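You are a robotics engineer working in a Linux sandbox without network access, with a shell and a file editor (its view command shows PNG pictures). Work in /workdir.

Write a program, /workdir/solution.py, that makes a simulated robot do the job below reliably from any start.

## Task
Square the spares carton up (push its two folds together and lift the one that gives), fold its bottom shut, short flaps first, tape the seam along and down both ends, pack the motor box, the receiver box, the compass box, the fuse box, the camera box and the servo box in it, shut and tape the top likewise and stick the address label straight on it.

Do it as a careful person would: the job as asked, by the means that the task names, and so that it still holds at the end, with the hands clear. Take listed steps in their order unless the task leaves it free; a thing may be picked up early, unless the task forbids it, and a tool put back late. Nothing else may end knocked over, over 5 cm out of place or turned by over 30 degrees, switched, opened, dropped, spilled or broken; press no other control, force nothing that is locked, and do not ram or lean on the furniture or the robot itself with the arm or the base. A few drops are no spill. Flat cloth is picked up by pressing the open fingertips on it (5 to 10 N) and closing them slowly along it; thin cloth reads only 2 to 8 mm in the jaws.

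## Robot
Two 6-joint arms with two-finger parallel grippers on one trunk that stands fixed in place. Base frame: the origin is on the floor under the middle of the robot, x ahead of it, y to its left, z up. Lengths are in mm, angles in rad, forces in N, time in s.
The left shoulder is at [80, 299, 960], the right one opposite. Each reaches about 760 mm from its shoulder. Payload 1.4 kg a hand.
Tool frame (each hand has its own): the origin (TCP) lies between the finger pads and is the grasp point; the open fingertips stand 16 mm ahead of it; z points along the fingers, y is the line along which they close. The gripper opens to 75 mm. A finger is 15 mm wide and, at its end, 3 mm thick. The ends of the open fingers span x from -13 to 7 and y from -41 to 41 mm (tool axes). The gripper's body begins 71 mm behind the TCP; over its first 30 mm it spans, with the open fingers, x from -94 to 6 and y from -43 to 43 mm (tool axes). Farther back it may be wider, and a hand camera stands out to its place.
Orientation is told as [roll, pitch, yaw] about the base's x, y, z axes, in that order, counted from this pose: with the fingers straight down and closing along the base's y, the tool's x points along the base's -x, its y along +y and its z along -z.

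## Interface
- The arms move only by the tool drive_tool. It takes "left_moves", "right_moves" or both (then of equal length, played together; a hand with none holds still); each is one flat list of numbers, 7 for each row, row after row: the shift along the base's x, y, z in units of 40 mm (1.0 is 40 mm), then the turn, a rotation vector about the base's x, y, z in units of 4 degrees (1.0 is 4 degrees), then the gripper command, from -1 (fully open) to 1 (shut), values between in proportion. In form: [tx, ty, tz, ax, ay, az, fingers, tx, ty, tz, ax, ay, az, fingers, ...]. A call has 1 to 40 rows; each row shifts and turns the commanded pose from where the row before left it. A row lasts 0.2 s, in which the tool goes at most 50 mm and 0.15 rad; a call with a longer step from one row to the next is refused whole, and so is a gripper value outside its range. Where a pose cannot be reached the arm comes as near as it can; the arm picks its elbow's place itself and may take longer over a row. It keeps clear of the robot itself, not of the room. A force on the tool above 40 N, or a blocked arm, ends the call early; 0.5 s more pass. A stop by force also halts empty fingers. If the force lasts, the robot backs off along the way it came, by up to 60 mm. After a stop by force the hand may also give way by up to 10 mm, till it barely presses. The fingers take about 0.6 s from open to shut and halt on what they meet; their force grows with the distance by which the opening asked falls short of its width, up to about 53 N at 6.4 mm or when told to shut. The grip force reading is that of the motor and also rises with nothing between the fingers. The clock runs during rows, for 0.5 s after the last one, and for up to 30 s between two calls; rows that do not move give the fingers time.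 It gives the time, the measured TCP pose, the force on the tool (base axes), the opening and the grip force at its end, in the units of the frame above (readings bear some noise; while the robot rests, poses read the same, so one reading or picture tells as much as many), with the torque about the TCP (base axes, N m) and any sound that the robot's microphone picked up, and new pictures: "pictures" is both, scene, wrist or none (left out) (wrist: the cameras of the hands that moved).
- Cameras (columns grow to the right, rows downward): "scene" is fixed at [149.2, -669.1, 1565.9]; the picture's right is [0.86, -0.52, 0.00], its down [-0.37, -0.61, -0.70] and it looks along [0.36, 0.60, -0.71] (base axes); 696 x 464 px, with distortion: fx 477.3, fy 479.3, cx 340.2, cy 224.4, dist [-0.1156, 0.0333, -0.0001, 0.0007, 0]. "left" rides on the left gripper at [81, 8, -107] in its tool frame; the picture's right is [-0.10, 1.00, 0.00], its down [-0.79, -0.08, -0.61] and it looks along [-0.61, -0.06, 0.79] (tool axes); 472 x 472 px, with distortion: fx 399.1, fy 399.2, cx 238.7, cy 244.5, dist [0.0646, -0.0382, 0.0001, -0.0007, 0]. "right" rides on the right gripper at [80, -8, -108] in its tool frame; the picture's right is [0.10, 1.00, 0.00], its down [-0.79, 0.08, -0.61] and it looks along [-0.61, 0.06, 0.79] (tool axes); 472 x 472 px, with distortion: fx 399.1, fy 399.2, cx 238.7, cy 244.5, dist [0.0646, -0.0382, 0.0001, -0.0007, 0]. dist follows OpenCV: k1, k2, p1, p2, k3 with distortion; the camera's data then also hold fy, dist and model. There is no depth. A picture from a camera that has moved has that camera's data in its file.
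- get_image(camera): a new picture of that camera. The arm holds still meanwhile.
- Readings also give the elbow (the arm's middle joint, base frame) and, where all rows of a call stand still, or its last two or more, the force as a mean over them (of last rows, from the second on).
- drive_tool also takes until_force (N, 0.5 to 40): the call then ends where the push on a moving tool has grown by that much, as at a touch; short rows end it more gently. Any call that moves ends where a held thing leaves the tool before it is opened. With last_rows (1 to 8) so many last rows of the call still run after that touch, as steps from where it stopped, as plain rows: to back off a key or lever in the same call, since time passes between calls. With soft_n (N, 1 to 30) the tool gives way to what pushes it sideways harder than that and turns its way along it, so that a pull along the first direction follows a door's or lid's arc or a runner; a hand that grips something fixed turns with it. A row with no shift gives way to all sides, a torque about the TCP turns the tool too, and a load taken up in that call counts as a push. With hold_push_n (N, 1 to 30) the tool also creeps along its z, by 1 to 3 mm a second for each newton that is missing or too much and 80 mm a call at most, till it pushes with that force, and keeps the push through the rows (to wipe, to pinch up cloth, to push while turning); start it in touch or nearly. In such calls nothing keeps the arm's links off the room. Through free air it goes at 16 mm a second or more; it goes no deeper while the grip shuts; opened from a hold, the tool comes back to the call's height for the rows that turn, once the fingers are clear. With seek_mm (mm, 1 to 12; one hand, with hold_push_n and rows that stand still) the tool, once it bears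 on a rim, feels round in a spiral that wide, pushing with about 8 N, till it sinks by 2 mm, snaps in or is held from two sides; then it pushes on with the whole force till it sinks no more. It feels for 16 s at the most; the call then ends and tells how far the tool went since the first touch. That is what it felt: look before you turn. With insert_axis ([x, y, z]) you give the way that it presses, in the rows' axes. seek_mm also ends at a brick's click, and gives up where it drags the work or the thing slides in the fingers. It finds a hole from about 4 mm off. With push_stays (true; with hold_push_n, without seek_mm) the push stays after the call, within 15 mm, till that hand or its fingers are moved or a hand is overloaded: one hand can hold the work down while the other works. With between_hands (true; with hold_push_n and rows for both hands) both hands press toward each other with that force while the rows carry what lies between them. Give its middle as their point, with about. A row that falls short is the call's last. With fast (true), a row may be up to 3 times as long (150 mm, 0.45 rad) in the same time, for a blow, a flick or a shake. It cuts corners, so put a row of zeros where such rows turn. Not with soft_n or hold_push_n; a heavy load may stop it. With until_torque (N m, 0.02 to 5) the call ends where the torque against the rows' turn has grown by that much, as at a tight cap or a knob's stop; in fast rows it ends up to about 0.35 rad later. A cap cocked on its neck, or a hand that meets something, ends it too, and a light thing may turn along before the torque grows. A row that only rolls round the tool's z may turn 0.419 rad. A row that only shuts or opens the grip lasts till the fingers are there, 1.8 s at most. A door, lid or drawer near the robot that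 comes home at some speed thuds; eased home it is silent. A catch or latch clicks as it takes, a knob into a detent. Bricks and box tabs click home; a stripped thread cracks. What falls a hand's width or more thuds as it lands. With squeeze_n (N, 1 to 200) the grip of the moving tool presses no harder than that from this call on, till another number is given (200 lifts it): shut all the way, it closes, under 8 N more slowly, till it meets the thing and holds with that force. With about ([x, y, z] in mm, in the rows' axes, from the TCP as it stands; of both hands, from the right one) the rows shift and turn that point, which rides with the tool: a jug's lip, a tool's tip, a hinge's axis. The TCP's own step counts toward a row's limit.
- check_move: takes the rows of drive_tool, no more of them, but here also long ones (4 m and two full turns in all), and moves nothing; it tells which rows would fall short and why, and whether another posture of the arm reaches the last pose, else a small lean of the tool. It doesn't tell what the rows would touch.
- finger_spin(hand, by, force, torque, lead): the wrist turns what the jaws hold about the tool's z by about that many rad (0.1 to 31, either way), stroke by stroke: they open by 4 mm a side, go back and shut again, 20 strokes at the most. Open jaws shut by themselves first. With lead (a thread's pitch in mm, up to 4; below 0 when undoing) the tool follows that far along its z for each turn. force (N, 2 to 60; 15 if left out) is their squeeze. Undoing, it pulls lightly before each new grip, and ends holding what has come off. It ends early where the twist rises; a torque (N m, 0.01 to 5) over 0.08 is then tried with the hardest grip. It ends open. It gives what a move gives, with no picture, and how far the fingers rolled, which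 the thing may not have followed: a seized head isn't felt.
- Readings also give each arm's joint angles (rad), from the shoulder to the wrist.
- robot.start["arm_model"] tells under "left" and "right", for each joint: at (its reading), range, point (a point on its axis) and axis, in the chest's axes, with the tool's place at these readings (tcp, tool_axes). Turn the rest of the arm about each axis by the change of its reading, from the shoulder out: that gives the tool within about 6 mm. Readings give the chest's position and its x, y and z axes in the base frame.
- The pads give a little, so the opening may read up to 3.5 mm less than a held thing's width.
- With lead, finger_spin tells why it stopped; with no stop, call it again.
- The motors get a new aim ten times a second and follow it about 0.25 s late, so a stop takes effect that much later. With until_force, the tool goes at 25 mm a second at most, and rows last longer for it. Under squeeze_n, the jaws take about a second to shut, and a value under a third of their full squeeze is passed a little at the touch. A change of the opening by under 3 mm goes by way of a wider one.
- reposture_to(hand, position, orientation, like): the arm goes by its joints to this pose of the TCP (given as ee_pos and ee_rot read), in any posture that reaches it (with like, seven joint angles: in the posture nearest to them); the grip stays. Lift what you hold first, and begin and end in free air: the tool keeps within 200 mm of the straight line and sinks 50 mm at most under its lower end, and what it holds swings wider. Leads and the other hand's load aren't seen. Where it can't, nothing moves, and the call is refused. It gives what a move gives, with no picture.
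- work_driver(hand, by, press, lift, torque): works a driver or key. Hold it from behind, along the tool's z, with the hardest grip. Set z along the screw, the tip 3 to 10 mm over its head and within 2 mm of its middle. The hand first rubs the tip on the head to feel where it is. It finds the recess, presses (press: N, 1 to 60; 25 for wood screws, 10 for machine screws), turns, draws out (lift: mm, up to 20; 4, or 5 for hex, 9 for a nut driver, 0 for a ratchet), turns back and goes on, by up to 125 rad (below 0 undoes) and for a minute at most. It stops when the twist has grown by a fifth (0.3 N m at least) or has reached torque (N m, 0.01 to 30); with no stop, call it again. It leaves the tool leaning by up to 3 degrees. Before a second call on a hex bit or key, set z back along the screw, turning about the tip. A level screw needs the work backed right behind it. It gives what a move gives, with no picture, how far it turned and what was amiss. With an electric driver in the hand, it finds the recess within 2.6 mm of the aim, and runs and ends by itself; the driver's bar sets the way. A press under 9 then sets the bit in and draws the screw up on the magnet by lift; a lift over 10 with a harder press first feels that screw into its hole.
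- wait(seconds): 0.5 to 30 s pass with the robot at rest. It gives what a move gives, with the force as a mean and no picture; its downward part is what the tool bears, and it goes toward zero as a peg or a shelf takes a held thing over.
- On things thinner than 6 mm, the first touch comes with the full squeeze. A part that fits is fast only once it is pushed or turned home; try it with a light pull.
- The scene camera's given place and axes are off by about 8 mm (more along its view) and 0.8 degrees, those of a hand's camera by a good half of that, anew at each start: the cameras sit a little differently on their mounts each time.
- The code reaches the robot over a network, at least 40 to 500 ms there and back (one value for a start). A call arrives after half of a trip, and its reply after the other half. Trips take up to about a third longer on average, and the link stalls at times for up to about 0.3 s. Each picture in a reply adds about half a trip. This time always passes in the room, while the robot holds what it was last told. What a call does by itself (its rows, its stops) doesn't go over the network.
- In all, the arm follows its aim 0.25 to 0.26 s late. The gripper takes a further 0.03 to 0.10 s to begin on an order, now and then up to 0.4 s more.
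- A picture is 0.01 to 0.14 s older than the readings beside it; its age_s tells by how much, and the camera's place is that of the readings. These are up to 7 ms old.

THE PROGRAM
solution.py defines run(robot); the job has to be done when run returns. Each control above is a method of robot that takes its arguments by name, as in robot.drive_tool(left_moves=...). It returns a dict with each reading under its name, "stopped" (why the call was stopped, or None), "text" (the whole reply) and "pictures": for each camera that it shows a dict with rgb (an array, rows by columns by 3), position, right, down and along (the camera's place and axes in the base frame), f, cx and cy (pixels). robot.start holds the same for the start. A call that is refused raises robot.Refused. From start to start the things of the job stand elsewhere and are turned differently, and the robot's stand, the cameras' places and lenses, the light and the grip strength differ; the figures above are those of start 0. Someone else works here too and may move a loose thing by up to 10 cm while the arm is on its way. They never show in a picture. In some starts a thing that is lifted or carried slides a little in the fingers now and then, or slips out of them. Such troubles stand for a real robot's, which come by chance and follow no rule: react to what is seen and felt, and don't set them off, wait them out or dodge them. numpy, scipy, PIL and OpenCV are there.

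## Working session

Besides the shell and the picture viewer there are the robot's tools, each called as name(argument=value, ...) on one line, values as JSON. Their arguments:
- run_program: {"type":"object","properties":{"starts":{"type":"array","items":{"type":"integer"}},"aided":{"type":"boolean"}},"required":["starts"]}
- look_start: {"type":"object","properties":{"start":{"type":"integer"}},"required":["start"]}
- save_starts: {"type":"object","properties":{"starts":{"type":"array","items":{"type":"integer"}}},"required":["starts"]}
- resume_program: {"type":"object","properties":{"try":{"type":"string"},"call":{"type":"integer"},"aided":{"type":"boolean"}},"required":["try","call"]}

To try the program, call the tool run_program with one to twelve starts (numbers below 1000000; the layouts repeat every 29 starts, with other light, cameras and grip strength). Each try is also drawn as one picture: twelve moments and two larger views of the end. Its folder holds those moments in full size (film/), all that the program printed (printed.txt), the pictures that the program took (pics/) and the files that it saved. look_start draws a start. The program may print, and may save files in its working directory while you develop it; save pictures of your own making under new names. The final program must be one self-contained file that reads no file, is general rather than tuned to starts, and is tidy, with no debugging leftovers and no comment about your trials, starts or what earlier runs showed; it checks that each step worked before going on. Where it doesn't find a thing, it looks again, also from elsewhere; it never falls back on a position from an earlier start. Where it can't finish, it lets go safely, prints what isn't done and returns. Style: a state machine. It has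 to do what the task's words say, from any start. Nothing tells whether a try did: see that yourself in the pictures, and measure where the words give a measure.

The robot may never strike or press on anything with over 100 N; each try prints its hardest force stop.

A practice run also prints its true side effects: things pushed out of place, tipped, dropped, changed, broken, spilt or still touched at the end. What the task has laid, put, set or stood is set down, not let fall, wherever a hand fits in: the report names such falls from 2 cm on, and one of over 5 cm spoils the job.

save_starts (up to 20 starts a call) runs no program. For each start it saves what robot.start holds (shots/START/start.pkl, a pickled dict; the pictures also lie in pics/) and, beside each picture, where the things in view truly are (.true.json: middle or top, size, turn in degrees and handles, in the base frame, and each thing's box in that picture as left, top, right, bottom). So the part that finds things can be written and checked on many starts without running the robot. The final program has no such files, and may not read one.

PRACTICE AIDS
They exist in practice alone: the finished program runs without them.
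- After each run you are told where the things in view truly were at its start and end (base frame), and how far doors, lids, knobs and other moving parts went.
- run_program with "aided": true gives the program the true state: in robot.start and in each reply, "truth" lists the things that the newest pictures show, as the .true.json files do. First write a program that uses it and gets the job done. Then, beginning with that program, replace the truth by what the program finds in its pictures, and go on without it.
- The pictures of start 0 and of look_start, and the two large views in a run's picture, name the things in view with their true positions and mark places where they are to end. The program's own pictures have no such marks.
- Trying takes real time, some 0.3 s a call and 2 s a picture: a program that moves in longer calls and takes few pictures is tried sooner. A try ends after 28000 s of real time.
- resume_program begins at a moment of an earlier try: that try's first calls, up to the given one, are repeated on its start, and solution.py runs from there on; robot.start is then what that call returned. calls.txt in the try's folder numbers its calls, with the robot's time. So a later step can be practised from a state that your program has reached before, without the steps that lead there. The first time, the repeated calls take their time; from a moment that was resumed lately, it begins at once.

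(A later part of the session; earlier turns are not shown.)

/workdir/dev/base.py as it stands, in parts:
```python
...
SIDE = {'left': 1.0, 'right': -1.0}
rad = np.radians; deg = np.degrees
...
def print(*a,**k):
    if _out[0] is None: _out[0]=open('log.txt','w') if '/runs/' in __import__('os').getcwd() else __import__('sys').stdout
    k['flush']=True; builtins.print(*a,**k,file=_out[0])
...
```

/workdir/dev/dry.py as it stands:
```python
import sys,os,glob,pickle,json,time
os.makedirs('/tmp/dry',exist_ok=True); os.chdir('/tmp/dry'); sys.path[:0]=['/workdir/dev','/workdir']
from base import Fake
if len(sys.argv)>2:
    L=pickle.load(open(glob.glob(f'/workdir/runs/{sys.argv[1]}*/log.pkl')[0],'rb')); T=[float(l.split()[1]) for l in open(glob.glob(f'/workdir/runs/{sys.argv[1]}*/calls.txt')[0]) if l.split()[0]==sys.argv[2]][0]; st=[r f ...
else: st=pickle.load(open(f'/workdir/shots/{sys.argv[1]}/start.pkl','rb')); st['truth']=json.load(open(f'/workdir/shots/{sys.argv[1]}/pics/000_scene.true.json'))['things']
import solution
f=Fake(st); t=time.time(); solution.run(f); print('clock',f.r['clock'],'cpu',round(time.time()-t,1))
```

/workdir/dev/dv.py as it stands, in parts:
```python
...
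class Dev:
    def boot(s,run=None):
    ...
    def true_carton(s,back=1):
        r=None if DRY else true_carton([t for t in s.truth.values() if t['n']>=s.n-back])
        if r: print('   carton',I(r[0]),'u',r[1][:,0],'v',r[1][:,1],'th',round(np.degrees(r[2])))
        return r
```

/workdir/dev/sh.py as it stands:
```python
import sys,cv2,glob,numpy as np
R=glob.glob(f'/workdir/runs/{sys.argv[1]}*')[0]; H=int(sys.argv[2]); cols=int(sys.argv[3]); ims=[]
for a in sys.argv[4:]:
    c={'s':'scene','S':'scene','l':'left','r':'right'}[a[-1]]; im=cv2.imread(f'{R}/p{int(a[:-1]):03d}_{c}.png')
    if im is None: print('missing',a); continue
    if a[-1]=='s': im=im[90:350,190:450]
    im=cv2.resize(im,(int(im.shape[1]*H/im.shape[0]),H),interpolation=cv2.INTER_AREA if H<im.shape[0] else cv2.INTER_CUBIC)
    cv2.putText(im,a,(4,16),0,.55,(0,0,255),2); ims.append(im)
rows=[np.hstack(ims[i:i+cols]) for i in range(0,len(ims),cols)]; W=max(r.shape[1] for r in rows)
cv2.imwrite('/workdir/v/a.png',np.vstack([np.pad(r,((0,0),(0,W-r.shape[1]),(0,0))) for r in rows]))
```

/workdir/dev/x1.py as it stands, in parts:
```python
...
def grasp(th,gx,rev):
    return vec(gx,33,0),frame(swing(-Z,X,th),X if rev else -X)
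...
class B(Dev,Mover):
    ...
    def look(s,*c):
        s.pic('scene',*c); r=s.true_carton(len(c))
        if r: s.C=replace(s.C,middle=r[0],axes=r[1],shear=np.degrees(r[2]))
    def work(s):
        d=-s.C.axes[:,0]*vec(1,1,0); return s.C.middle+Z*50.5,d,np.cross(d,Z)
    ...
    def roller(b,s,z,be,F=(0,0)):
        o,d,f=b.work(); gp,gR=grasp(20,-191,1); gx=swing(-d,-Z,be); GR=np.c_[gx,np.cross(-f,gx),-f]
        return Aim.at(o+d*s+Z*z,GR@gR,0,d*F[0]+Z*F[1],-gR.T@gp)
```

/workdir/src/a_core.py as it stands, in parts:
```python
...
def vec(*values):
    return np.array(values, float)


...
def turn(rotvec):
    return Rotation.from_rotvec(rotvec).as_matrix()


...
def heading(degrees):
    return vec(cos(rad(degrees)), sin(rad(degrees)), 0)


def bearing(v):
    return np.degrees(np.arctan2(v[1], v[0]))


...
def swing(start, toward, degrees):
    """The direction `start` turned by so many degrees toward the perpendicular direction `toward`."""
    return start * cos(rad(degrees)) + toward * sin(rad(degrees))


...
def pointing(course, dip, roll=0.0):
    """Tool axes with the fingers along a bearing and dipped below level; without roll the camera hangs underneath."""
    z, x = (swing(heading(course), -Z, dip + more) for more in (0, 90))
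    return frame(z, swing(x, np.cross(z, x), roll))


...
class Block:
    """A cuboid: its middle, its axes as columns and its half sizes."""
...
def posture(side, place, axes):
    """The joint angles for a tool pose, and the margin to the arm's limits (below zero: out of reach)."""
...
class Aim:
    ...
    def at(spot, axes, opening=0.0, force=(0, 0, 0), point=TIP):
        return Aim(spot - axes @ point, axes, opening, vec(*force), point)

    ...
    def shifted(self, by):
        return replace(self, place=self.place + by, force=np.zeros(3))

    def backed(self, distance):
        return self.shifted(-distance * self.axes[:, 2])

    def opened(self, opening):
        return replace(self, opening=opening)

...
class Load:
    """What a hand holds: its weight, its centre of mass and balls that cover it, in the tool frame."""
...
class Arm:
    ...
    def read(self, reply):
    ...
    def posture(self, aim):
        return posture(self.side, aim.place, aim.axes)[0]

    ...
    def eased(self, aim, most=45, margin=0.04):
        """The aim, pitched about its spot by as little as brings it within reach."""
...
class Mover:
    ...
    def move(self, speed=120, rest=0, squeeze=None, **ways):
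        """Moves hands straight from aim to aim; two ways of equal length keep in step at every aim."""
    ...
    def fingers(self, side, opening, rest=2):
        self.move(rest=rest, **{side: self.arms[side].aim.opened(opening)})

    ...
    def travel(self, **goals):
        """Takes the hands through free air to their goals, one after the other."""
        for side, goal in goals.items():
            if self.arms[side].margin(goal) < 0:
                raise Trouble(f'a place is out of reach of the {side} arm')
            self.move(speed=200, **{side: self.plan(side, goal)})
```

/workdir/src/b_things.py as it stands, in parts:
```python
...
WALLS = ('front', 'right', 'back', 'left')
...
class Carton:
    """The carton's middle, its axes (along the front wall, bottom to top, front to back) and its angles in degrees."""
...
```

```bash
cd /workdir; dev/lg 025 260 | grep -v '\.\. #' | grep -v 'pic ' | sed 's/lb=90 rb=90//'; ls runs/025_start0 | tr '\n' ' '
```

```text
resumed 122 207.6 207.8
#125 t=209 R[389 119 942] e[-1 8 0] r1 F[-0 -2 -0] w22 | bb=90 fb=90 lb=90 th=91 
#126 t=210 R[383 140 945] e[0 0 6] r1 F[-0 0 0] w22 | bb=90 fb=90 lb=90 th=91 
#127 t=212 R[376 169 944] e[2 2 5] r1 F[-1 -3 -2] w22 | bb=90 fb=90 lb=90 th=91 
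 carton [427 2 872] u [ 0.33 -0.94 0. ] v [ 0. -0. -1.] th 91
#130 t=213 R[371 165 919] e[1 3 1] r1 F[0 0 -0] w22 | bb=90 fb=90  th=91 
g 20
#131 t=214 R[372 164 913] e[1 3 5] r1 F[1 -0 1] w22 | bb=90 fb=90  th=91 
g 30
#132 t=215 R[372 160 905] e[0 3 6] r1 F[2 1 1] w22 | bb=90 fb=90  th=91 
g 40
#133 t=215 R[374 156 896] e[1 4 5] r1 F[-0 1 1] w22 | bb=90 fb=90  th=91 
g 50
 carton [427 2 872] u [ 0.33 -0.94 0. ] v [ 0. -0. -1.] th 91
#136 t=217 R[376 151 890] e[1 5 7] r2 F[-2 -1 -0] w22 | bb=90 fb=90  th=91 heard: snap 
g 60
 carton [427 2 872] u [ 0.33 -0.94 0. ] v [ 0. -0. -1.] th 91
#139 t=218 R[369 170 896] e[1 3 4] r1 F[2 2 2] w22 | bb=90 fb=90  th=91 
 carton [427 2 872] u [ 0.33 -0.94 0. ] v [ 0. -0. -1.] th 91
#142 t=220 R[370 170 952] e[2 3 -0] r1 F[0 0 0] w22 | bb=90 fb=90  th=91 
 carton [427 2 872] u [ 0.33 -0.94 0. ] v [ 0. -0. -1.] th 91
calls.txt film film.png log.pkl log.txt p124_left.png p128_scene.png p129_left.png p134_scene.png p135_left.png p137_scene.png p138_left.png p140_scene.png p141_left.png p143_scene.png p144_left.png pics printed.txt solution.py 
```

```bash
cd /workdir; python3 dev/sh.py 025 380 4 129l 135l 138l 144l 128s 134s 137s 143s
```

```text
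(no output)
```

View /workdir/v/a.png

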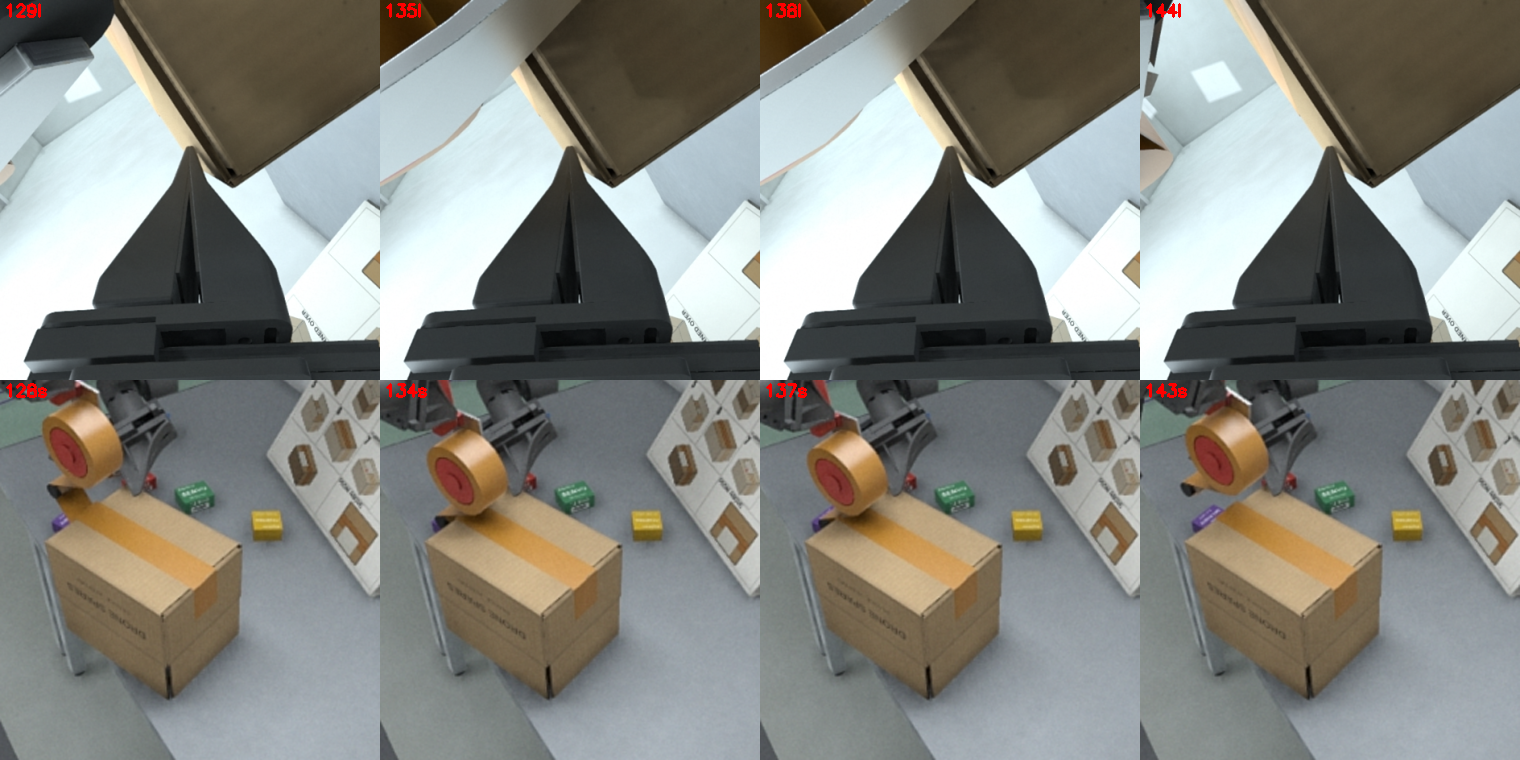

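```bash
cd /workdir; cat > solution.py <<'E'
import sys; sys.path.insert(0,'/workdir/dev')
from x1 import *
def run(robot):
    b=B(robot).boot('025'); b.gun=[]
    u=heading(-71); b.C=Carton(vec(427,2,871),np.c_[u,-Z,np.cross(u,-Z)],90,{(k,-1):90 for k in WALLS})
    o,d,f=b.work()
    b.move(right=[b.roller(80,60,105),b.roller(-60,70,105),b.roller(-200,90,100)])
    b.move(left=[b.left.aim.shifted(0*Z),b.left.aim.shifted(30*Z)]); b.look()
    W=lambda s,z,F=0,t=0:Aim.at(o+d*s+Z*z+f*t,pointing(bearing(-d),35),0,-d*F)
    b.travel(left=W(150,45)); b.look('left')
    b.travel(left=Aim.at(o+d*150+Z*35-f*60,pointing(-15,35))); b.look('left')
    b.move(left=b.left.aim,rest=30); b.look('left')
    b.travel(left=W(100,25))
    b.move(left=[W(100,4),W(118,0),W(116,-15),W(112,-25),W(110,-50)],speed=40)
    b.move(left=[W(150,-50),W(150,45)]); b.look('left')
E
python3 dev/dry.py 025 144 2>&1 | tail -22
```

```text
resumed 142 220.2 220.2
  .. #144 left gap 2 row 0/4 finger 25
clock 245.0 cpu 0.3
```

resume_program(try="025_start0", call=144, aided=true)

```text
start 0: the program ran to its end; ended at 246 s after 17 calls; force stops 0; side effects: spares tape gun is still touched; picture: runs/026_start0/film.png
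truly, at the start (base frame, mm): spares carton middle [465.0, 122.0, 742.0], turned -81.0 degrees; motor box middle [559.0, 411.0, 759.0], turned -7.0 degrees; spares carton inside top [421.0, 115.0, 823.0], turned -81.0 degrees; receiver box middle [473.0, 306.0, 752.0], turned -152.0 degrees; compass box middle [708.0, 99.0, 754.0], turned 151.0 degrees; fuse box middle [570.0, 327.0, 753.0], turned 9.0 degrees; camera box middle [689.0, 471.0, 758.0], turned 60.0 degrees; servo box middle [639.0, 235.0, 754.0], turned -5.0 degrees; address label middle [529.0, -457.0, 815.0], turned -121.0 degrees; spares carton back bottom flap middle [401.0, -51.0, 751.0], turned to 0.0 degrees (shut 90.0, open 0.0); spares carton right bottom flap middle [410.0, -80.0, 745.0], turned to -0.0 degrees (shut 90.0, open 0.0); spares carton left bottom flap middle [374.0, 137.0, 748.0], turned to 0.0 degrees (shut 90.0, open 0.0); spares carton left wall middle [460.0, 151.0, 748.0], turned to 2.0 degrees (shut 90.0, open 0.0); spares carton front bottom flap middle [375.0, 107.0, 742.0], turned to 0.0 degrees (shut 90.0, open 0.0); spares carton left top flap middle [547.0, 166.0, 748.0], turned to 0.0 degrees (shut 90.0, open 0.0); spares carton back wall middle [491.0, -36.0, 751.0], turned to 178.0 degrees (shut 90.0, open 0.0)
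truly, at the end (base frame, mm): spares carton middle [351.0, -30.0, 871.0], turned -71.0 degrees; spares carton inside top [428.0, -3.0, 916.0], turned -71.0 degrees; compass box middle [708.0, 99.0, 754.0], turned 151.0 degrees; servo box middle [639.0, 235.0, 754.0], turned -5.0 degrees; address label middle [529.0, -457.0, 815.0], turned -121.0 degrees; red tape gun middle [516.0, -257.0, 1144.0], turned 89.0 degrees; spares carton left bottom flap middle [405.0, 66.0, 918.0], turned to 89.9 degrees (shut 90.0, open 0.0); spares carton left wall middle [391.0, 104.0, 871.0], turned to 90.9 degrees (shut 90.0, open 0.0); spares carton back bottom flap middle [466.0, 14.0, 922.0], turned to 90.2 degrees (shut 90.0, open 0.0); spares carton front bottom flap middle [389.0, -16.0, 922.0], turned to 90.2 degrees (shut 90.0, open 0.0); spares carton back wall middle [505.0, 27.0, 871.0], turned to 89.1 degrees (shut 90.0, open 0.0); spares carton right bottom flap middle [451.0, -69.0, 918.0], turned to 89.9 degrees (shut 90.0, open 0.0); spares carton front top flap middle [352.0, -30.0, 780.0], turned to 0.9 degrees (shut 90.0, open 0.0); spares carton right wall middle [465.0, -107.0, 871.0], turned to 90.9 degrees (shut 90.0, open 0.0); spares carton right top flap middle [465.0, -107.0, 784.0], turned to 0.0 degrees (shut 90.0, open 0.0)
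truly, parts that move: spares carton back bottom flap turns from 90 (shut) to 0 (open) degrees: 0 at the start, 0 to 90.3 on the way, 90.2 at the end; spares carton right bottom flap turns from 90 (shut) to 0 (open) degrees: -0 at the start, -0 to 90 on the way, 89.9 at the end; spares carton left bottom flap turns from 90 (shut) to 0 (open) degrees: 0 at the start, 0 to 90 on the way, 89.9 at the end; spares carton left wall turns from 90 (shut) to 0 (open) degrees: 2 at the start, 2 to 90.9 on the way, 90.9 at the end; spares carton front bottom flap turns from 90 (shut) to 0 (open) degrees: 0 at the start, 0 to 90.3 on the way, 90.2 at the end; spares carton left top flap turns from 90 (shut) to 0 (open) degrees: 0 at the start, 0 to 1.2 on the way, 1.2 at the end; spares carton back wall turns from 90 (shut) to 0 (open) degrees: 178 at the start, 89.1 to 178 on the way, 89.1 at the end; spares carton right wall turns from 90 (shut) to 0 (open) degrees: 90.9 at the start, 90.9 to 90.9 on the way, 90.9 at the end
```

```bash
cd /workdir; dev/lg 026 260 | grep -v '\.\. #' | grep -v 'pic ' | sed 's/lb=90 rb=90//'; python3 dev/sh.py 026 400 4 $(ls runs/026_start0 | grep left | tail -4 | sed 's/p//; s/_left.png/l/')
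```

```text
resumed 142 220.2 220.4
#145 t=224 R[495 -185 1013] e[3 2 1] r1 F[-3 1 -1] w22 | bb=90 fb=90  th=91 
#146 t=226 L[469 92 950] e[-0 0 -4] r1 F[-1 -0 -1] w0 | bb=90 fb=90  th=91 
 carton [427 1 871] u [ 0.33 -0.94 0. ] v [-0. -0. -1.] th 91
#148 t=229 L[380 143 966] e[2 -1 -1] r1 F[1 -0 1] w0 | bb=90 fb=90  th=91 
 carton [427 1 871] u [ 0.33 -0.94 0. ] v [-0. -0. -1.] th 91
#151 t=232 L[322 125 956] e[1 0 -1] r0 F[1 1 0] w0 | bb=90 fb=90  th=91 
 carton [426 1 871] u [ 0.33 -0.94 -0. ] v [-0. -0. -1.] th 91
#154 t=239 L[322 124 955] e[0 0 -1] r0 F[0 -1 0] w0 | bb=90 fb=90  th=91 
 carton [426 1 871] u [ 0.33 -0.94 -0. ] v [-0. -0. -1.] th 91
#157 t=241 L[393 95 945] e[-2 -1 -2] r0 F[-2 -1 -1] w0 | bb=90 fb=90  th=91 
#158 t=244 L[393 106 874] e[2 -0 2] r1 F[0 -0 0] w0 | bb=90 fb=90  th=91 
#159 t=246 L[377 144 961] e[-1 1 -5] r0 F[-0 -0 -1] w0 | bb=90 fb=90  th=91 
 carton [428 -2 871] u [ 0.33 -0.94 0. ] v [-0. -0. -1.] th 91
```

View /workdir/v/a.png

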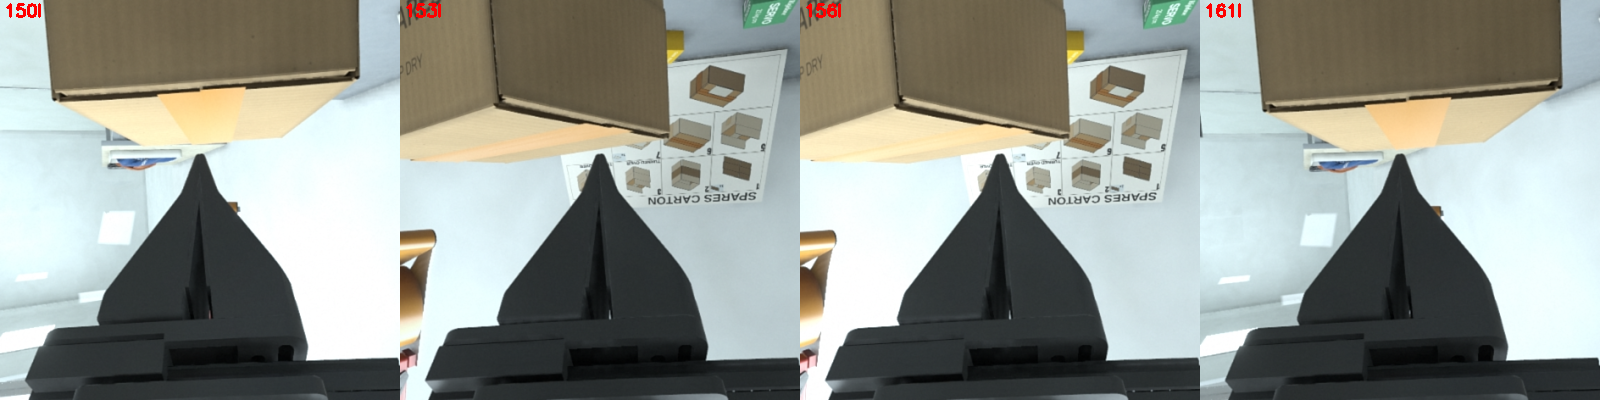

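```bash
cd /workdir; python3 - <<'E'
import cv2,numpy as np
a=cv2.imread('runs/025_start0/p143_scene.png')[175:285,225:365]
b=cv2.imread('runs/026_start0/p150_left.png')[80:190,170:310]
cv2.imwrite('v/a.png',cv2.resize(np.hstack([a,b]),None,fx=5.5,fy=5.5,interpolation=cv2.INTER_CUBIC))
E
```

```text
(no output)
```

View /workdir/v/a.png

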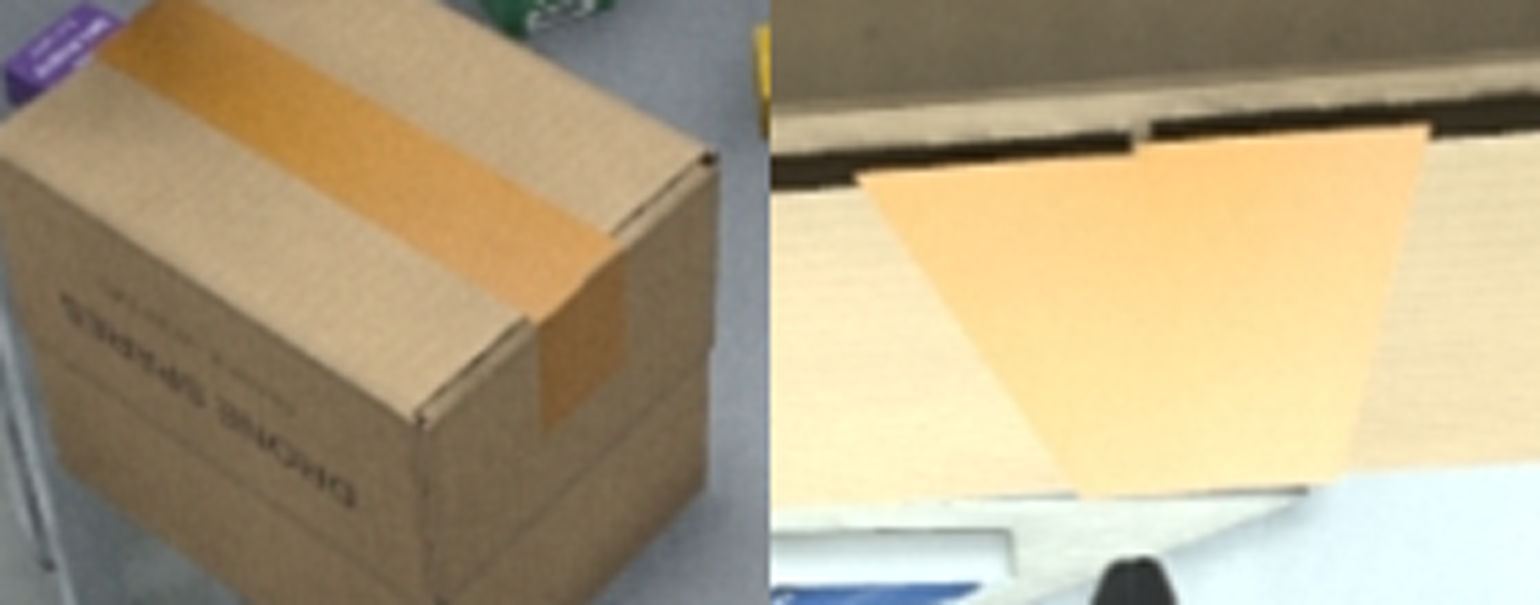

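```bash
cd /workdir; cat > solution.py <<'E'
import sys; sys.path.insert(0,'/workdir/dev')
from x1 import *
def run(robot):
    b=B(robot).boot('018')
    u=heading(-74); b.C=C=Carton(vec(443,0,871),np.c_[u,-Z,np.cross(u,-Z)],88,{('left',-1):66,('right',-1):66})
    o,d,f=b.work()
    def lf(h,a,r=62,off=4,F=1):
        n=f*SIDE[h]; tip=o+n*81.5+r*swing(Z,-n,a)+off*swing(n,Z,a)
        R=pointing(bearing(-d),42,0) if h=='left' else pointing(45,38,-75)
        M=np.interp(a,[0,15,30,50,70,90],[0,.35,.52,.42,.33,.33])
        return Aim.at(tip,R,0,-F*M/r*1000*swing(n,Z,a),vec(2,0,16) if h=='left' else TIP)
    b.move(**{h:b.arms[h].aim.shifted(Y*SIDE[h]*40+Z*15-X*10) for h in SIDE})
    b.travel(**{h:lf(h,0,off=14) for h in SIDE})
    b.C.flaps.update({(k,-1):90 for k in WALLS})
    a0=0
    for a1 in (15,30,40,50,70,90):
        b.move(speed=60,**{h:[lf(h,a) for a in np.linspace(a0,a1,4)] for h in SIDE}); a0=a1; b.true_carton(0)
    b.look('left')
E
python3 dev/dry.py 018 76 2>&1 | tail -12
python3 - <<'E'
import json,numpy as np
for s in range(29):
    T={}
    for c in ('scene','left','right'):
        for t in json.load(open(f'/workdir/shots/{s}/pics/000_{c}.true.json'))['things']: T[t['name']]=t
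    g=lambda k:(f"{T[k]['centre'][0]:.0f},{T[k]['centre'][1]:.0f},{T[k].get('yaw',0):.0f}" if k in T else '-').ljust(14)
    print(s,*[g(k) for k in ('spares carton','red tape gun','address label','label feeder')],'|',*[g(k+' box') for k in ('motor','receiver','compass','fuse','camera','servo')])
E
```

```text
resumed 76 131.0 131.0
clock 144.9 cpu 0.7
0 465,122,-81    -              529,-457,-121  -              | 559,411,-7     473,306,-152   708,99,151     570,327,9      689,471,60     639,235,-5    
1 505,117,-102   -              600,-447,-113  -              | 462,337,-79    564,432,179    555,529,123    488,444,-124   383,482,82     625,289,-67   
2 505,74,-84     502,-271,10    625,-447,-93   -              | 395,270,100    543,374,-1     475,282,163    568,254,117    663,247,-13    673,369,74    
3 400,88,-118    -              446,-441,-119  -              | 319,294,159    482,379,-132   305,372,175    567,317,10     324,502,-67    565,213,94    
4 -              502,-271,10    676,-459,-89   -              | 405,237,-95    427,394,-6     481,303,159    614,260,-144   655,437,178    513,436,140   
5 508,184,-69    502,-221,10    649,-413,-73   -              | 440,417,20     357,441,153    430,595,177    688,295,-27    558,428,86     659,418,55    
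6 367,86,-86     -              503,-464,-78   -              | 259,331,-134   352,472,131    486,279,154    442,368,-84    434,460,172    603,336,-21   
7 299,133,-73    -              477,-415,-61   -              | 476,552,-139   349,452,129    554,183,64     513,315,-93    559,-8,-17     374,373,-8    
8 446,35,21      502,-271,10    557,-489,-60   -              | 554,264,-103   359,256,112    328,410,9      455,419,67     672,425,3      456,287,-145  
9 456,120,-60    -              591,-422,-97   -              | 700,351,-55    613,397,20     702,268,-63    352,441,88     511,344,-123   565,487,27    
10 454,188,-99    -              543,-393,-88   -              | 496,417,139    373,515,-72    631,140,4      616,417,-108   294,386,146    489,516,79    
11 488,155,-90    502,-221,10    573,-380,-90   -              | 469,342,169    561,350,129    661,206,66     648,340,51     560,538,141    481,447,-62   
12 514,153,-102   -              629,-458,-110  -              | 547,407,29     464,452,-100   501,323,129    712,104,114    700,355,-82    630,488,-67   
13 388,55,-90     402,-321,10    473,-480,-90   499,-480,-90   | 482,271,174    401,418,80     283,333,94     575,170,-13    575,35,-144    490,413,-66   
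14 388,82,-100    -              432,-447,-88   -              | 289,247,22     377,482,98     436,308,-144   344,348,164    574,257,-140   486,475,-32   
15 431,83,-106    -              512,-509,-92   -              | 283,259,149    453,293,-73    368,317,54     360,486,-89    589,234,50     565,358,-114  
16 478,4,-91      -              483,-576,-93   -              | 453,282,-61    367,335,23     697,340,-107   541,243,46     484,429,114    647,205,-122  
17 398,206,-67    402,-221,10    387,-388,-86   -              | 344,455,1      267,528,140    512,532,-45    422,396,7      569,263,-133   595,365,-16   
18 449,7,-79      -              458,-548,-99   -              | 567,178,-46    579,368,-130   369,176,-71    451,269,109    370,287,43     656,233,-177  
19 446,93,-107    -              581,-496,-78   -              | 316,207,-12    437,403,-11    517,294,24     403,272,0      637,239,-114   314,413,-74   
20 391,176,-4     -              424,-408,-113  -              | 483,443,49     607,395,154    408,381,-85    315,425,-24    537,561,162    316,528,179   
21 -              -              449,-460,-77   -              | 517,384,142    550,252,19     358,421,-100   435,317,46     605,411,-167   298,529,41    
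22 323,189,-79    -              353,-424,-82   -              | 319,367,13     254,496,79     613,325,81     413,471,-145   241,409,155    522,135,-132  
23 -              502,-171,10    607,-361,-119  -              | 372,412,-131   385,514,-161   430,590,-90    548,397,-25    646,451,179    546,502,66    
24 501,145,-84    502,-221,10    -              -              | 605,343,-7     407,548,5      681,321,103    450,390,166    490,505,-39    709,467,23    
25 419,33,-91     -              522,-516,-89   -              | 316,198,112    325,329,-99    508,262,47     593,326,95     340,458,-34    460,350,168   
26 493,65,-84     -              669,-464,-87   -              | 559,250,99     495,455,-120   391,389,-139   685,299,-138   744,430,113    586,412,1     
27 467,146,-67    -              524,-401,-78   -              | 657,297,73     471,574,-64    740,381,3      434,389,-83    568,532,-78    537,355,-1    
28 -              -              518,-475,-53   -              | 292,347,-95    436,531,148    435,443,150    549,409,44     472,296,178    349,520,92    
```

resume_program(try="018_start0", call=76, aided=true)

```text
start 0: the program crashed; ended at 144 s after 8 calls; force stops 0; side effects: spares carton front bottom is still touched; spares carton back bottom is still touched; picture: runs/027_start0/film.png
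truly, at the start (base frame, mm): spares carton middle [465.0, 122.0, 742.0], turned -81.0 degrees; motor box middle [559.0, 411.0, 759.0], turned -7.0 degrees; spares carton inside top [421.0, 115.0, 823.0], turned -81.0 degrees; receiver box middle [473.0, 306.0, 752.0], turned -152.0 degrees; compass box middle [708.0, 99.0, 754.0], turned 151.0 degrees; fuse box middle [570.0, 327.0, 753.0], turned 9.0 degrees; camera box middle [689.0, 471.0, 758.0], turned 60.0 degrees; servo box middle [639.0, 235.0, 754.0], turned -5.0 degrees; address label middle [529.0, -457.0, 815.0], turned -121.0 degrees; spares carton back bottom flap middle [401.0, -51.0, 751.0], turned to 0.0 degrees (shut 90.0, open 0.0); spares carton right bottom flap middle [410.0, -80.0, 745.0], turned to -0.0 degrees (shut 90.0, open 0.0); spares carton left bottom flap middle [374.0, 137.0, 748.0], turned to 0.0 degrees (shut 90.0, open 0.0); spares carton left wall middle [460.0, 151.0, 748.0], turned to 2.0 degrees (shut 90.0, open 0.0); spares carton front bottom flap middle [375.0, 107.0, 742.0], turned to 0.0 degrees (shut 90.0, open 0.0); spares carton left top flap middle [547.0, 166.0, 748.0], turned to 0.0 degrees (shut 90.0, open 0.0); spares carton back wall middle [491.0, -36.0, 751.0], turned to 178.0 degrees (shut 90.0, open 0.0)
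truly, at the end (base frame, mm): spares carton middle [413.0, -15.0, 871.0], turned -66.0 degrees; motor box middle [559.0, 411.0, 759.0], turned -7.0 degrees; receiver box middle [416.0, 296.0, 752.0], turned -156.0 degrees; compass box middle [708.0, 99.0, 754.0], turned 151.0 degrees; fuse box middle [570.0, 327.0, 753.0], turned 9.0 degrees; servo box middle [639.0, 235.0, 754.0], turned -5.0 degrees; address label middle [529.0, -457.0, 815.0], turned -121.0 degrees; spares carton front bottom flap middle [414.0, -15.0, 963.0], turned to 1.8 degrees (shut 90.0, open 0.0); spares carton back bottom flap middle [563.0, 46.0, 963.0], turned to 1.9 degrees (shut 90.0, open 0.0); spares carton left bottom flap middle [457.0, 83.0, 934.0], turned to 66.8 degrees (shut 90.0, open 0.0); spares carton right bottom flap middle [520.0, -52.0, 935.0], turned to 64.8 degrees (shut 90.0, open 0.0); spares carton back wall middle [564.0, 47.0, 871.0], turned to 91.8 degrees (shut 90.0, open 0.0); spares carton right wall middle [534.0, -86.0, 871.0], turned to 88.2 degrees (shut 90.0, open 0.0); spares carton left wall middle [443.0, 118.0, 871.0], turned to 88.2 degrees (shut 90.0, open 0.0); spares carton front top flap middle [413.0, -15.0, 780.0], turned to -0.2 degrees (shut 90.0, open 0.0); spares carton back top flap middle [561.0, 45.0, 780.0], turned to 4.5 degrees (shut 90.0, open 0.0)
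truly, parts that move: spares carton back bottom flap turns from 90 (shut) to 0 (open) degrees: 0 at the start, -8.4 to 6 on the way, 1.9 at the end; spares carton right bottom flap turns from 90 (shut) to 0 (open) degrees: -0 at the start, -0 to 125.8 on the way, 64.8 at the end; spares carton left bottom flap turns from 90 (shut) to 0 (open) degrees: 0 at the start, 0 to 129.7 on the way, 66.8 at the end; spares carton left wall turns from 90 (shut) to 0 (open) degrees: 2 at the start, 2 to 135 on the way, 88.2 at the end; spares carton front bottom flap turns from 90 (shut) to 0 (open) degrees: 0 at the start, -7.6 to 6.2 on the way, 1.8 at the end; spares carton left top flap turns from 90 (shut) to 0 (open) degrees: 0 at the start, 0 to 1.3 on the way, 1.3 at the end; spares carton back wall turns from 90 (shut) to 0 (open) degrees: 178 at the start, 45 to 178 on the way, 91.8 at the end; spares carton right wall turns from 90 (shut) to 0 (open) degrees: 2 at the start, 2 to 135 on the way, 88.2 at the end
Traceback (most recent call last):
  File "solution.py", line 17, in run
    b.move(speed=60,**{h:[lf(h,a) for a in np.linspace(a0,a1,4)] for h in SIDE}); a0=a1; b.true_carton(0)
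    ~~~~~~^^^^^^^^^^^^^^^^^^^^^^^^^^^^^^^^^^^^^^^^^^^^^^^^^^^^^^^^^^^^^^^^^^^^^^
  File "/workdir/src/a_core.py", line 326, in move
    self.play(rows + rows[-1:] * rest, **({'squeeze_n': squeeze} if squeeze else {}))
    ~~~~~~~~~^^^^^^^^^^^^^^^^^^^^^^^^^^^^^^^^^^^^^^^^^^^^^^^^^^^^^^^^^^^^^^^^^^^^^^^^
  File "/workdir/dev/dv.py", line 64, in play
    super().play(rows,**o)
    ~~~~~~~~~~~~^^^^^^^^^^
  File "/workdir/src/a_core.py", line 302, in play
    raise Trouble('a move ended early: ' + str(reply['stopped'] or 'out of reach'))
a_core.Trouble: a move ended early: stopped in row 3 (left hand): the arm was blocked (hand on something outside); the commanded pose is now the measured one
```

```bash
cd /workdir; dev/lg 027 260 | grep -v '\.\. #' | grep -v 'pic '
```

```text
resumed 76 131.0 131.0
#77 t=132 L[415 154 990] e[-0 -3 -5] r1 F[0 -0 -0] w0 R[420 -150 992] e[-1 1 -3] r1 F[0 -1 -0] w0 | lb=67 rb=65 th=87 
#78 t=134 L[533 30 985] e[-2 3 1] r0 F[1 -0 0] w0 | lb=67 rb=65 th=87 
#79 t=137 R[350 -25 987] e[-1 2 3] r1 F[-0 -0 1] w0 | lb=67 rb=65 th=87 
#80 t=139 L[523 27 983] e[13 8 0] r2 F[10 3 3] w0 R[370 -25 981] e[-6 -5 -1] r1 F[-11 -7 2] w0 | bb=6 fb=6 lb=67 rb=65 th=90 
 carton [445 -1 871] u [ 0.28 -0.96 0. ] v [ 0. 0. -1.] th 90
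#81 t=140 L[531 36 983] e[36 21 6] r8 F[13 7 5] w0 R[382 -24 979] e[-9 -9 2] r1 F[-18 -8 9] w0 | bb=6 fb=6 lb=67 rb=65 th=90 
 carton [456 4 871] u [ 0.33 -0.94 0. ] v [ 0. 0. -1.] th 90
#82 t=141 L[538 40 983] e[52 28 11] r12 F[14 6 7] w0 R[389 -21 978] e[-11 -9 6] r2 F[-17 -8 12] w0 | bb=6 fb=6 lb=67 rb=65 th=90 
 carton [463 7 871] u [ 0.35 -0.94 0. ] v [ 0. 0. -1.] th 90
#83 t=142 L[544 43 983] e[66 33 18] r15 F[14 8 7] w0 R[395 -19 973] e[-13 -9 9] r2 F[-16 -8 14] w0 | bb=6 fb=6 lb=67 rb=65 th=90 
 carton [469 9 870] u [ 0.35 -0.94 -0. ] v [ 0. 0. -1.] th 90
#84 t=144 L[572 54 995] e[105 47 48] r25 F[-0 2 1] w0 R[410 -15 974] e[-9 -8 28] r2 F[-1 -1 2] w0 | lb=67 rb=65 th=88 stops so far: 1 stopped in row 3 (left hand): the arm was blocked (hand on something outside); the commanded pose is now the measured one 
```

```bash
cd /workdir; cat > solution.py <<'E'
import sys; sys.path.insert(0,'/workdir/dev')
from x1 import *
def run(robot):
    b=B(robot).boot('026'); b.gun=[]; b.watch=['address label','label feeder']
    u=heading(-71); b.C=Carton(vec(428,-2,871),np.c_[u,-Z,np.cross(u,-Z)],90,{(k,-1):90 for k in WALLS})
    o,d,f=b.work()
    gp,gR=grasp(20,-191,1); GR=turn(Z*rad(62)); a=Aim(vec(505,-290,768),GR@gR)
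    b.travel(right=a.shifted(50*Z)); b.move(right=a,speed=50); b.right.load=Load(); b.move(right=a); b.fingers('right',50); b.move(right=b.right.eased(a.opened(50).backed(50)))
    b.gun=[Block(a.place+GR@(vec(-141,50,0)-gp),GR,vec(153,62,29))]
    e=heading(-31); edge=vec(529,-457,815)-57*e; pt=vec(-3,0,8)
    P=lambda s,z,w,dip=8:Aim.at(edge+e*s+Z*z,pointing(-31,dip,90),w,point=pt)
    b.travel(right=P(-40,25,24,25)); b.look('right')
    b.move(right=P(-25,0,24),speed=50); b.look('right')
    b.move(right=P(7,0,24),speed=40); b.look('right')
    b.fingers('right',0,3); b.look('right')
    for s,z in ((-3,3),(-30,8),(-70,12),(-110,20)): b.move(right=P(s,z,0),speed=40); b.look('right')
    b.move(right=P(-110,80,0)); b.look('right')
    Q=lambda t,z,w=0,dip=25:Aim.at(o+f*t+Z*z-d*20,pointing(19,dip,90),w,point=pt)
    b.right.load=Load(0,np.zeros(3),[(0,0,60,45),(0,0,90,45)])
    b.travel(left=Aim.at(o+d*60+Z*75,pointing(-71,40)),right=Q(-45,130)); b.look('left','right')
E
python3 dev/dry.py 026 161 2>&1 | tail -12
```

```text
    super().play(rows,**o)
    ~~~~~~~~~~~~^^^^^^^^^^
  File "/workdir/src/a_core.py", line 298, in play
    reply = self.send(**moves, **options)
  File "/workdir/dev/dv.py", line 48, in send
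    r=super().send(**a); s.n+=1; s.keep(r)
  File "/workdir/src/a_core.py", line 280, in send
    reply = self.robot.drive_tool(**arguments)
  File "/workdir/dev/base.py", line 189, in drive_tool
    assert np.linalg.norm(r[:3])*40<=50 and np.linalg.norm(rad(r[3:6]*4))<=.15, r
           ^^^^^^^^^^^^^^^^^^^^^^^^^^^^^^^^^^^^^^^^^^^^^^^^^^^^^^^^^^^^^^^^^^^
AssertionError: [ 1.2  -0.13  1.39 -0.35 -3.2   0.    1.  ]
```

```bash
cd /workdir; sed -i 's/vec(505,-290,768)/vec(455,-275,756)/; s/turn(Z\*rad(62))/turn(Z*rad(72))/' solution.py; python3 dev/dry.py 026 161 2>&1 | grep -v '^    \|File' | tail -12; dev/lg 023 | grep '#8[2389]'
```

```text
  .. #171 right gap 1 row 4/5 tip 14
  !! #174 right limit -0.33 row 0/4 [486 -431 815] [-0.29  1.03  2.56 -1.87 -0.25  1.61]
  !! #177 right limit -0.37 row 1/2 [478 -426 818] [-0.28  1.02  2.6  -1.9  -0.26  1.61]
  !! #180 right limit -0.48 row 3/4 [454 -412 823] [-0.25  1.04  2.7  -2.02 -0.28  1.61]
  !! #183 right limit -0.70 row 5/6 [420 -392 827] [-0.2   1.12  2.83 -2.23 -0.34  1.62]
  .. #183 right gap 0 row 5/6 fore 8
  !! #186 right limit -0.96 row 5/6 [386 -371 835] [-0.11  1.26  2.95 -2.49 -0.43  1.63]
  .. #186 right gap -35 row 5/6 fore 8
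  !! #189 right limit -0.88 row 0/3 [386 -371 855] [-0.11  1.13  3.02 -2.42 -0.43  1.63]
  .. #189 right gap -35 row 0/3 fore 8
Traceback (most recent call last):
AssertionError: [ 1.2  -0.13  1.39 -0.35 -3.2   0.    1.  ]
#82 t=157 R[498 -300 753] e[-2 -3 0] r0 F[-2 -1 -0] w22 | bb=90 fb=90 ft=-4 lb=90 rb=90 th=91 
 .. #83 right gap -5 row 17/18 load 60
#83 t=161 R[429 -364 756] e[5 -3 3] r1 F[-0 -1 1] w22 | bb=90 fb=90 ft=-4 lb=90 rb=90 th=91 
#88 t=172 R[430 -344 753] e[1 -2 2] r1 F[0 -0 -0] w60 | bb=90 fb=90 ft=-4 lb=90 rb=90 th=91 
#89 t=174 R[429 -344 752] e[-0 -2 1] r0 F[-0 -1 2] w22 | bb=90 fb=90 ft=-4 lb=90 rb=90 th=91 
```

```bash
cd /workdir; python3 - <<'E'
s=open('solution.py').read()
s=s.replace("Aim.at(edge+e*s+Z*z,pointing(-31,dip,90),w,point=pt)","Aim.at(edge+e*s+Z*z-np.cross(Z,e)*10,pointing(30,dip,-90),w,point=pt)")
s=s.replace("Aim.at(o+f*t+Z*z-d*20,pointing(19,dip,90),w,point=pt)","Aim.at(o+f*t+Z*z+d*20,pointing(10,dip,-90),w,point=pt)").replace("[(0,0,60,45),(0,0,90,45)]","[(-30,0,30,45),(30,0,30,45)]").replace("P(7,0,24)","P(9,0,24)").replace("d*60+Z*75","d*120+Z*75")
open('solution.py','w').write(s)
E
python3 dev/dry.py 026 161 2>&1 | grep -v '^    \|File' | tail -12; python3 -c "
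import sys; sys.path.insert(0,'src')
from a_core import *
print(pointing(30,8,-90).round(2))"
```

```text
resumed 159 246.2 246.2
  .. #161 right gap -16 row 5/6 load 60
Traceback (most recent call last):
a_core.Trouble: a place is out of reach of the right arm
[[ 0.5  -0.12  0.86]
 [-0.87 -0.07  0.5 ]
 [-0.   -0.99 -0.14]]
```

```bash
cd /workdir; python3 -c "
import sys; sys.path.insert(0,'src')
from a_core import *
np.set_printoptions(precision=2,suppress=True)
e=heading(-31); edge=vec(529,-457,815)-57*e
for c in (15,25,35,45):
  for r in (90,-90):
    print(c,r,[(lambda q:(q[0][3:],round(q[1],2)))(posture('right',edge+e*s,pointing(c,10,r))) for s in (9,-100)])"
```

```text
15 90 [(array([-1.34,  0.9 ,  1.35]), np.float64(0.2)), (array([-1.75,  0.95,  1.32]), np.float64(-0.21))]
15 -90 [(array([-1.65,  0.72, -1.73]), np.float64(-0.11)), (array([-2.25,  0.68, -1.71]), np.float64(-0.71))]
25 90 [(array([-1.11,  1.09,  1.23]), np.float64(0.42)), (array([-1.45,  1.14,  1.18]), np.float64(0.09))]
25 -90 [(array([-1.48,  0.97, -1.83]), np.float64(0.06)), (array([-2.01,  0.98, -1.83]), np.float64(-0.48))]
35 90 [(array([-0.76,  1.25,  1.01]), np.float64(0.29)), (array([-0.99,  1.29,  0.91]), np.float64(0.24))]
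35 -90 [(array([-1.17,  1.19, -2.02]), np.float64(0.04)), (array([-1.57,  1.22, -2.07]), np.float64(-0.03))]
45 90 [(array([-0.07,  1.37,  0.53]), np.float64(0.17)), (array([-0.13,  1.39,  0.31]), np.float64(0.15))]
45 -90 [(array([-0.48,  1.35, -2.51]), np.float64(-0.45)), (array([-0.54,  1.38, -2.73]), np.float64(-0.67))]
```

```bash
cd /workdir; sed -i 's/pointing(30,dip,-90)/pointing(27,dip,90)/; s/pointing(10,dip,-90)/pointing(30,dip,90)/' solution.py; python3 dev/dry.py 026 161 2>&1 | grep -v '^    \|File' | tail -12
```

```text
resumed 159 246.2 246.2
  .. #161 right gap -16 row 5/6 load 60
  .. #171 right gap -15 row 4/5 finger 22
  .. #174 right gap -8 row 0/4 finger 22
  .. #177 right gap -6 row 0/2 finger 22
clock 276.8 cpu 1.1
```

resume_program(try="026_start0", call=161, aided=true)

```text
start 0: the program ran to its end; ended at 279 s after 37 calls; force stops 0; side effects: spares label is still touched; picture: runs/028_start0/film.png
truly, at the start (base frame, mm): spares carton middle [465.0, 122.0, 742.0], turned -81.0 degrees; motor box middle [559.0, 411.0, 759.0], turned -7.0 degrees; spares carton inside top [421.0, 115.0, 823.0], turned -81.0 degrees; receiver box middle [473.0, 306.0, 752.0], turned -152.0 degrees; compass box middle [708.0, 99.0, 754.0], turned 151.0 degrees; fuse box middle [570.0, 327.0, 753.0], turned 9.0 degrees; camera box middle [689.0, 471.0, 758.0], turned 60.0 degrees; servo box middle [639.0, 235.0, 754.0], turned -5.0 degrees; address label middle [529.0, -457.0, 815.0], turned -121.0 degrees; spares carton back bottom flap middle [401.0, -51.0, 751.0], turned to 0.0 degrees (shut 90.0, open 0.0); spares carton right bottom flap middle [410.0, -80.0, 745.0], turned to -0.0 degrees (shut 90.0, open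 0.0); spares carton left bottom flap middle [374.0, 137.0, 748.0], turned to 0.0 degrees (shut 90.0, open 0.0); spares carton left wall middle [460.0, 151.0, 748.0], turned to 2.0 degrees (shut 90.0, open 0.0); spares carton front bottom flap middle [375.0, 107.0, 742.0], turned to 0.0 degrees (shut 90.0, open 0.0); spares carton left top flap middle [547.0, 166.0, 748.0], turned to 0.0 degrees (shut 90.0, open 0.0); spares carton back wall middle [491.0, -36.0, 751.0], turned to 178.0 degrees (shut 90.0, open 0.0)
truly, at the end (base frame, mm): spares carton middle [351.0, -30.0, 871.0], turned -71.0 degrees; motor box middle [559.0, 411.0, 759.0], turned -7.0 degrees; spares carton inside top [428.0, -3.0, 916.0], turned -71.0 degrees; compass box middle [708.0, 99.0, 754.0], turned 151.0 degrees; fuse box middle [570.0, 327.0, 753.0], turned 9.0 degrees; camera box middle [689.0, 471.0, 758.0], turned 60.0 degrees; servo box middle [639.0, 235.0, 754.0], turned -5.0 degrees; address label middle [415.0, -14.0, 1023.0], turned -114.0 degrees; spares carton left bottom flap middle [405.0, 66.0, 918.0], turned to 89.9 degrees (shut 90.0, open 0.0); spares carton front bottom flap middle [389.0, -16.0, 922.0], turned to 90.2 degrees (shut 90.0, open 0.0); spares carton left wall middle [391.0, 104.0, 871.0], turned to 90.9 degrees (shut 90.0, open 0.0); spares carton back bottom flap middle [466.0, 14.0, 922.0], turned to 90.2 degrees (shut 90.0, open 0.0); spares carton right bottom flap middle [451.0, -69.0, 918.0], turned to 89.9 degrees (shut 90.0, open 0.0); spares carton back wall middle [505.0, 27.0, 871.0], turned to 89.1 degrees (shut 90.0, open 0.0); spares carton right wall middle [465.0, -107.0, 871.0], turned to 90.9 degrees (shut 90.0, open 0.0); spares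 carton front top flap middle [352.0, -30.0, 780.0], turned to 0.9 degrees (shut 90.0, open 0.0)
truly, parts that move: spares carton back bottom flap turns from 90 (shut) to 0 (open) degrees: 0 at the start, 0 to 90.3 on the way, 90.2 at the end; spares carton right bottom flap turns from 90 (shut) to 0 (open) degrees: -0 at the start, -0 to 90 on the way, 89.9 at the end; spares carton left bottom flap turns from 90 (shut) to 0 (open) degrees: 0 at the start, 0 to 90 on the way, 89.9 at the end; spares carton left wall turns from 90 (shut) to 0 (open) degrees: 2 at the start, 2 to 90.9 on the way, 90.9 at the end; spares carton front bottom flap turns from 90 (shut) to 0 (open) degrees: 0 at the start, 0 to 90.2 on the way, 90.2 at the end; spares carton left top flap turns from 90 (shut) to 0 (open) degrees: 0 at the start, 0 to 0 on the way, 0 at the end; spares carton back wall turns from 90 (shut) to 0 (open) degrees: 178 at the start, 89.1 to 178 on the way, 89.1 at the end; spares carton right wall turns from 90 (shut) to 0 (open) degrees: 90.9 at the start, 90.9 to 90.9 on the way, 90.9 at the end
```

```bash
cd /workdir; dev/lg 028 260 | grep -v '\.\. #' | grep -v 'pic \|carton' | sed 's/bb=90 fb=90//; s/lb=90 rb=90 th=91//'; python3 dev/sh.py 028 330 5 $(ls runs/028_start0 | grep 'right\|left' | tail -10 | sed 's/p//; s/_left.png/l/; s/_right.png/r/')
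```

```text
resumed 159 246.2 246.4
#162 t=252 R[459 -276 793] e[3 -4 3] r1 F[-1 -0 2] w22 | address label:[529 -457 815] y-121 t0  label feeder:[551 -471 777] y-121 t0 lb=90 th=91 
#163 t=254 R[461 -270 753] e[6 2 13] r2 F[1 -1 5] w22 | address label:[529 -457 815] y-121 t0  label feeder:[551 -471 777] y-121 t0 lb=90 th=91 
#164 t=254 R[461 -271 753] e[5 2 13] r2 F[-0 -1 4] w22 | address label:[529 -457 815] y-121 t0  label feeder:[551 -471 777] y-121 t0 lb=90 th=91 
#165 t=256 R[458 -273 744] e[2 -0 4] r1 F[0 -1 -1] w50 | address label:[529 -457 815] y-121 t0  label feeder:[551 -471 777] y-121 t0 lb=90 th=91 
#166 t=257 R[448 -287 785] e[-3 2 -2] r1 F[0 -0 -2] w50 | address label:[529 -457 815] y-121 t0  label feeder:[551 -471 777] y-121 t0 lb=90 th=91 
#167 t=260 R[441 -417 842] e[-0 -1 2] r0 F[1 -0 -0] w24 | address label:[529 -457 815] y-121 t0  label feeder:[551 -471 777] y-121 t0  
#170 t=262 R[453 -423 816] e[-1 0 1] r0 F[-0 2 1] w24 | address label:[529 -457 815] y-121 t0  label feeder:[551 -471 777] y-121 t0 lb=90 th=91 
#173 t=264 R[482 -442 817] e[-1 -1 2] r1 F[-1 -0 0] w24 | address label:[529 -457 815] y-121 t0  label feeder:[551 -471 777] y-121 t0  
#176 t=266 R[482 -442 818] e[-1 -1 3] r1 F[-1 0 0] w1 | address label:[529 -457 819] y-121 t1  label feeder:[551 -471 777] y-121 t0  
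#179 t=267 R[475 -436 819] e[3 -2 1] r1 F[2 0 1] w0 | address label:[522 -452 819] y-121 t7  label feeder:[551 -471 777] y-121 t0 lb=90 th=91 
#182 t=268 R[450 -421 821] e[0 -0 -2] r1 F[1 -1 -2] w0 | address label:[497 -434 818] y-120 t7  label feeder:[551 -471 777] y-121 t0 lb=90 th=91 
#185 t=270 R[414 -401 825] e[-1 -0 -2] r1 F[1 -0 -1] w0 | address label:[461 -414 821] y-120 t9  label feeder:[551 -471 777] y-121 t0 lb=90 th=91 
#188 t=272 R[380 -380 833] e[-1 -1 -2] r1 F[1 0 -1] w0 | address label:[424 -394 816] y-120 t22  label feeder:[551 -471 777] y-121 t0 lb=90 th=91 
#191 t=274 R[381 -381 894] e[0 -2 -1] r0 F[1 1 -1] w0 | address label:[426 -396 881] y-120 t18  label feeder:[551 -471 777] y-121 t0 lb=90 th=91 
#194 t=275 L[387 112 993] e[-2 0 -3] r0 F[-2 0 -1] w0 | address label:[425 -396 879] y-120 t21  label feeder:[551 -471 777] y-121 t0  
#195 t=278 R[377 1 1050] e[-1 -1 -2] r1 F[-0 -0 -1] w0 | address label:[415 -14 1023] y-114 t35   
```

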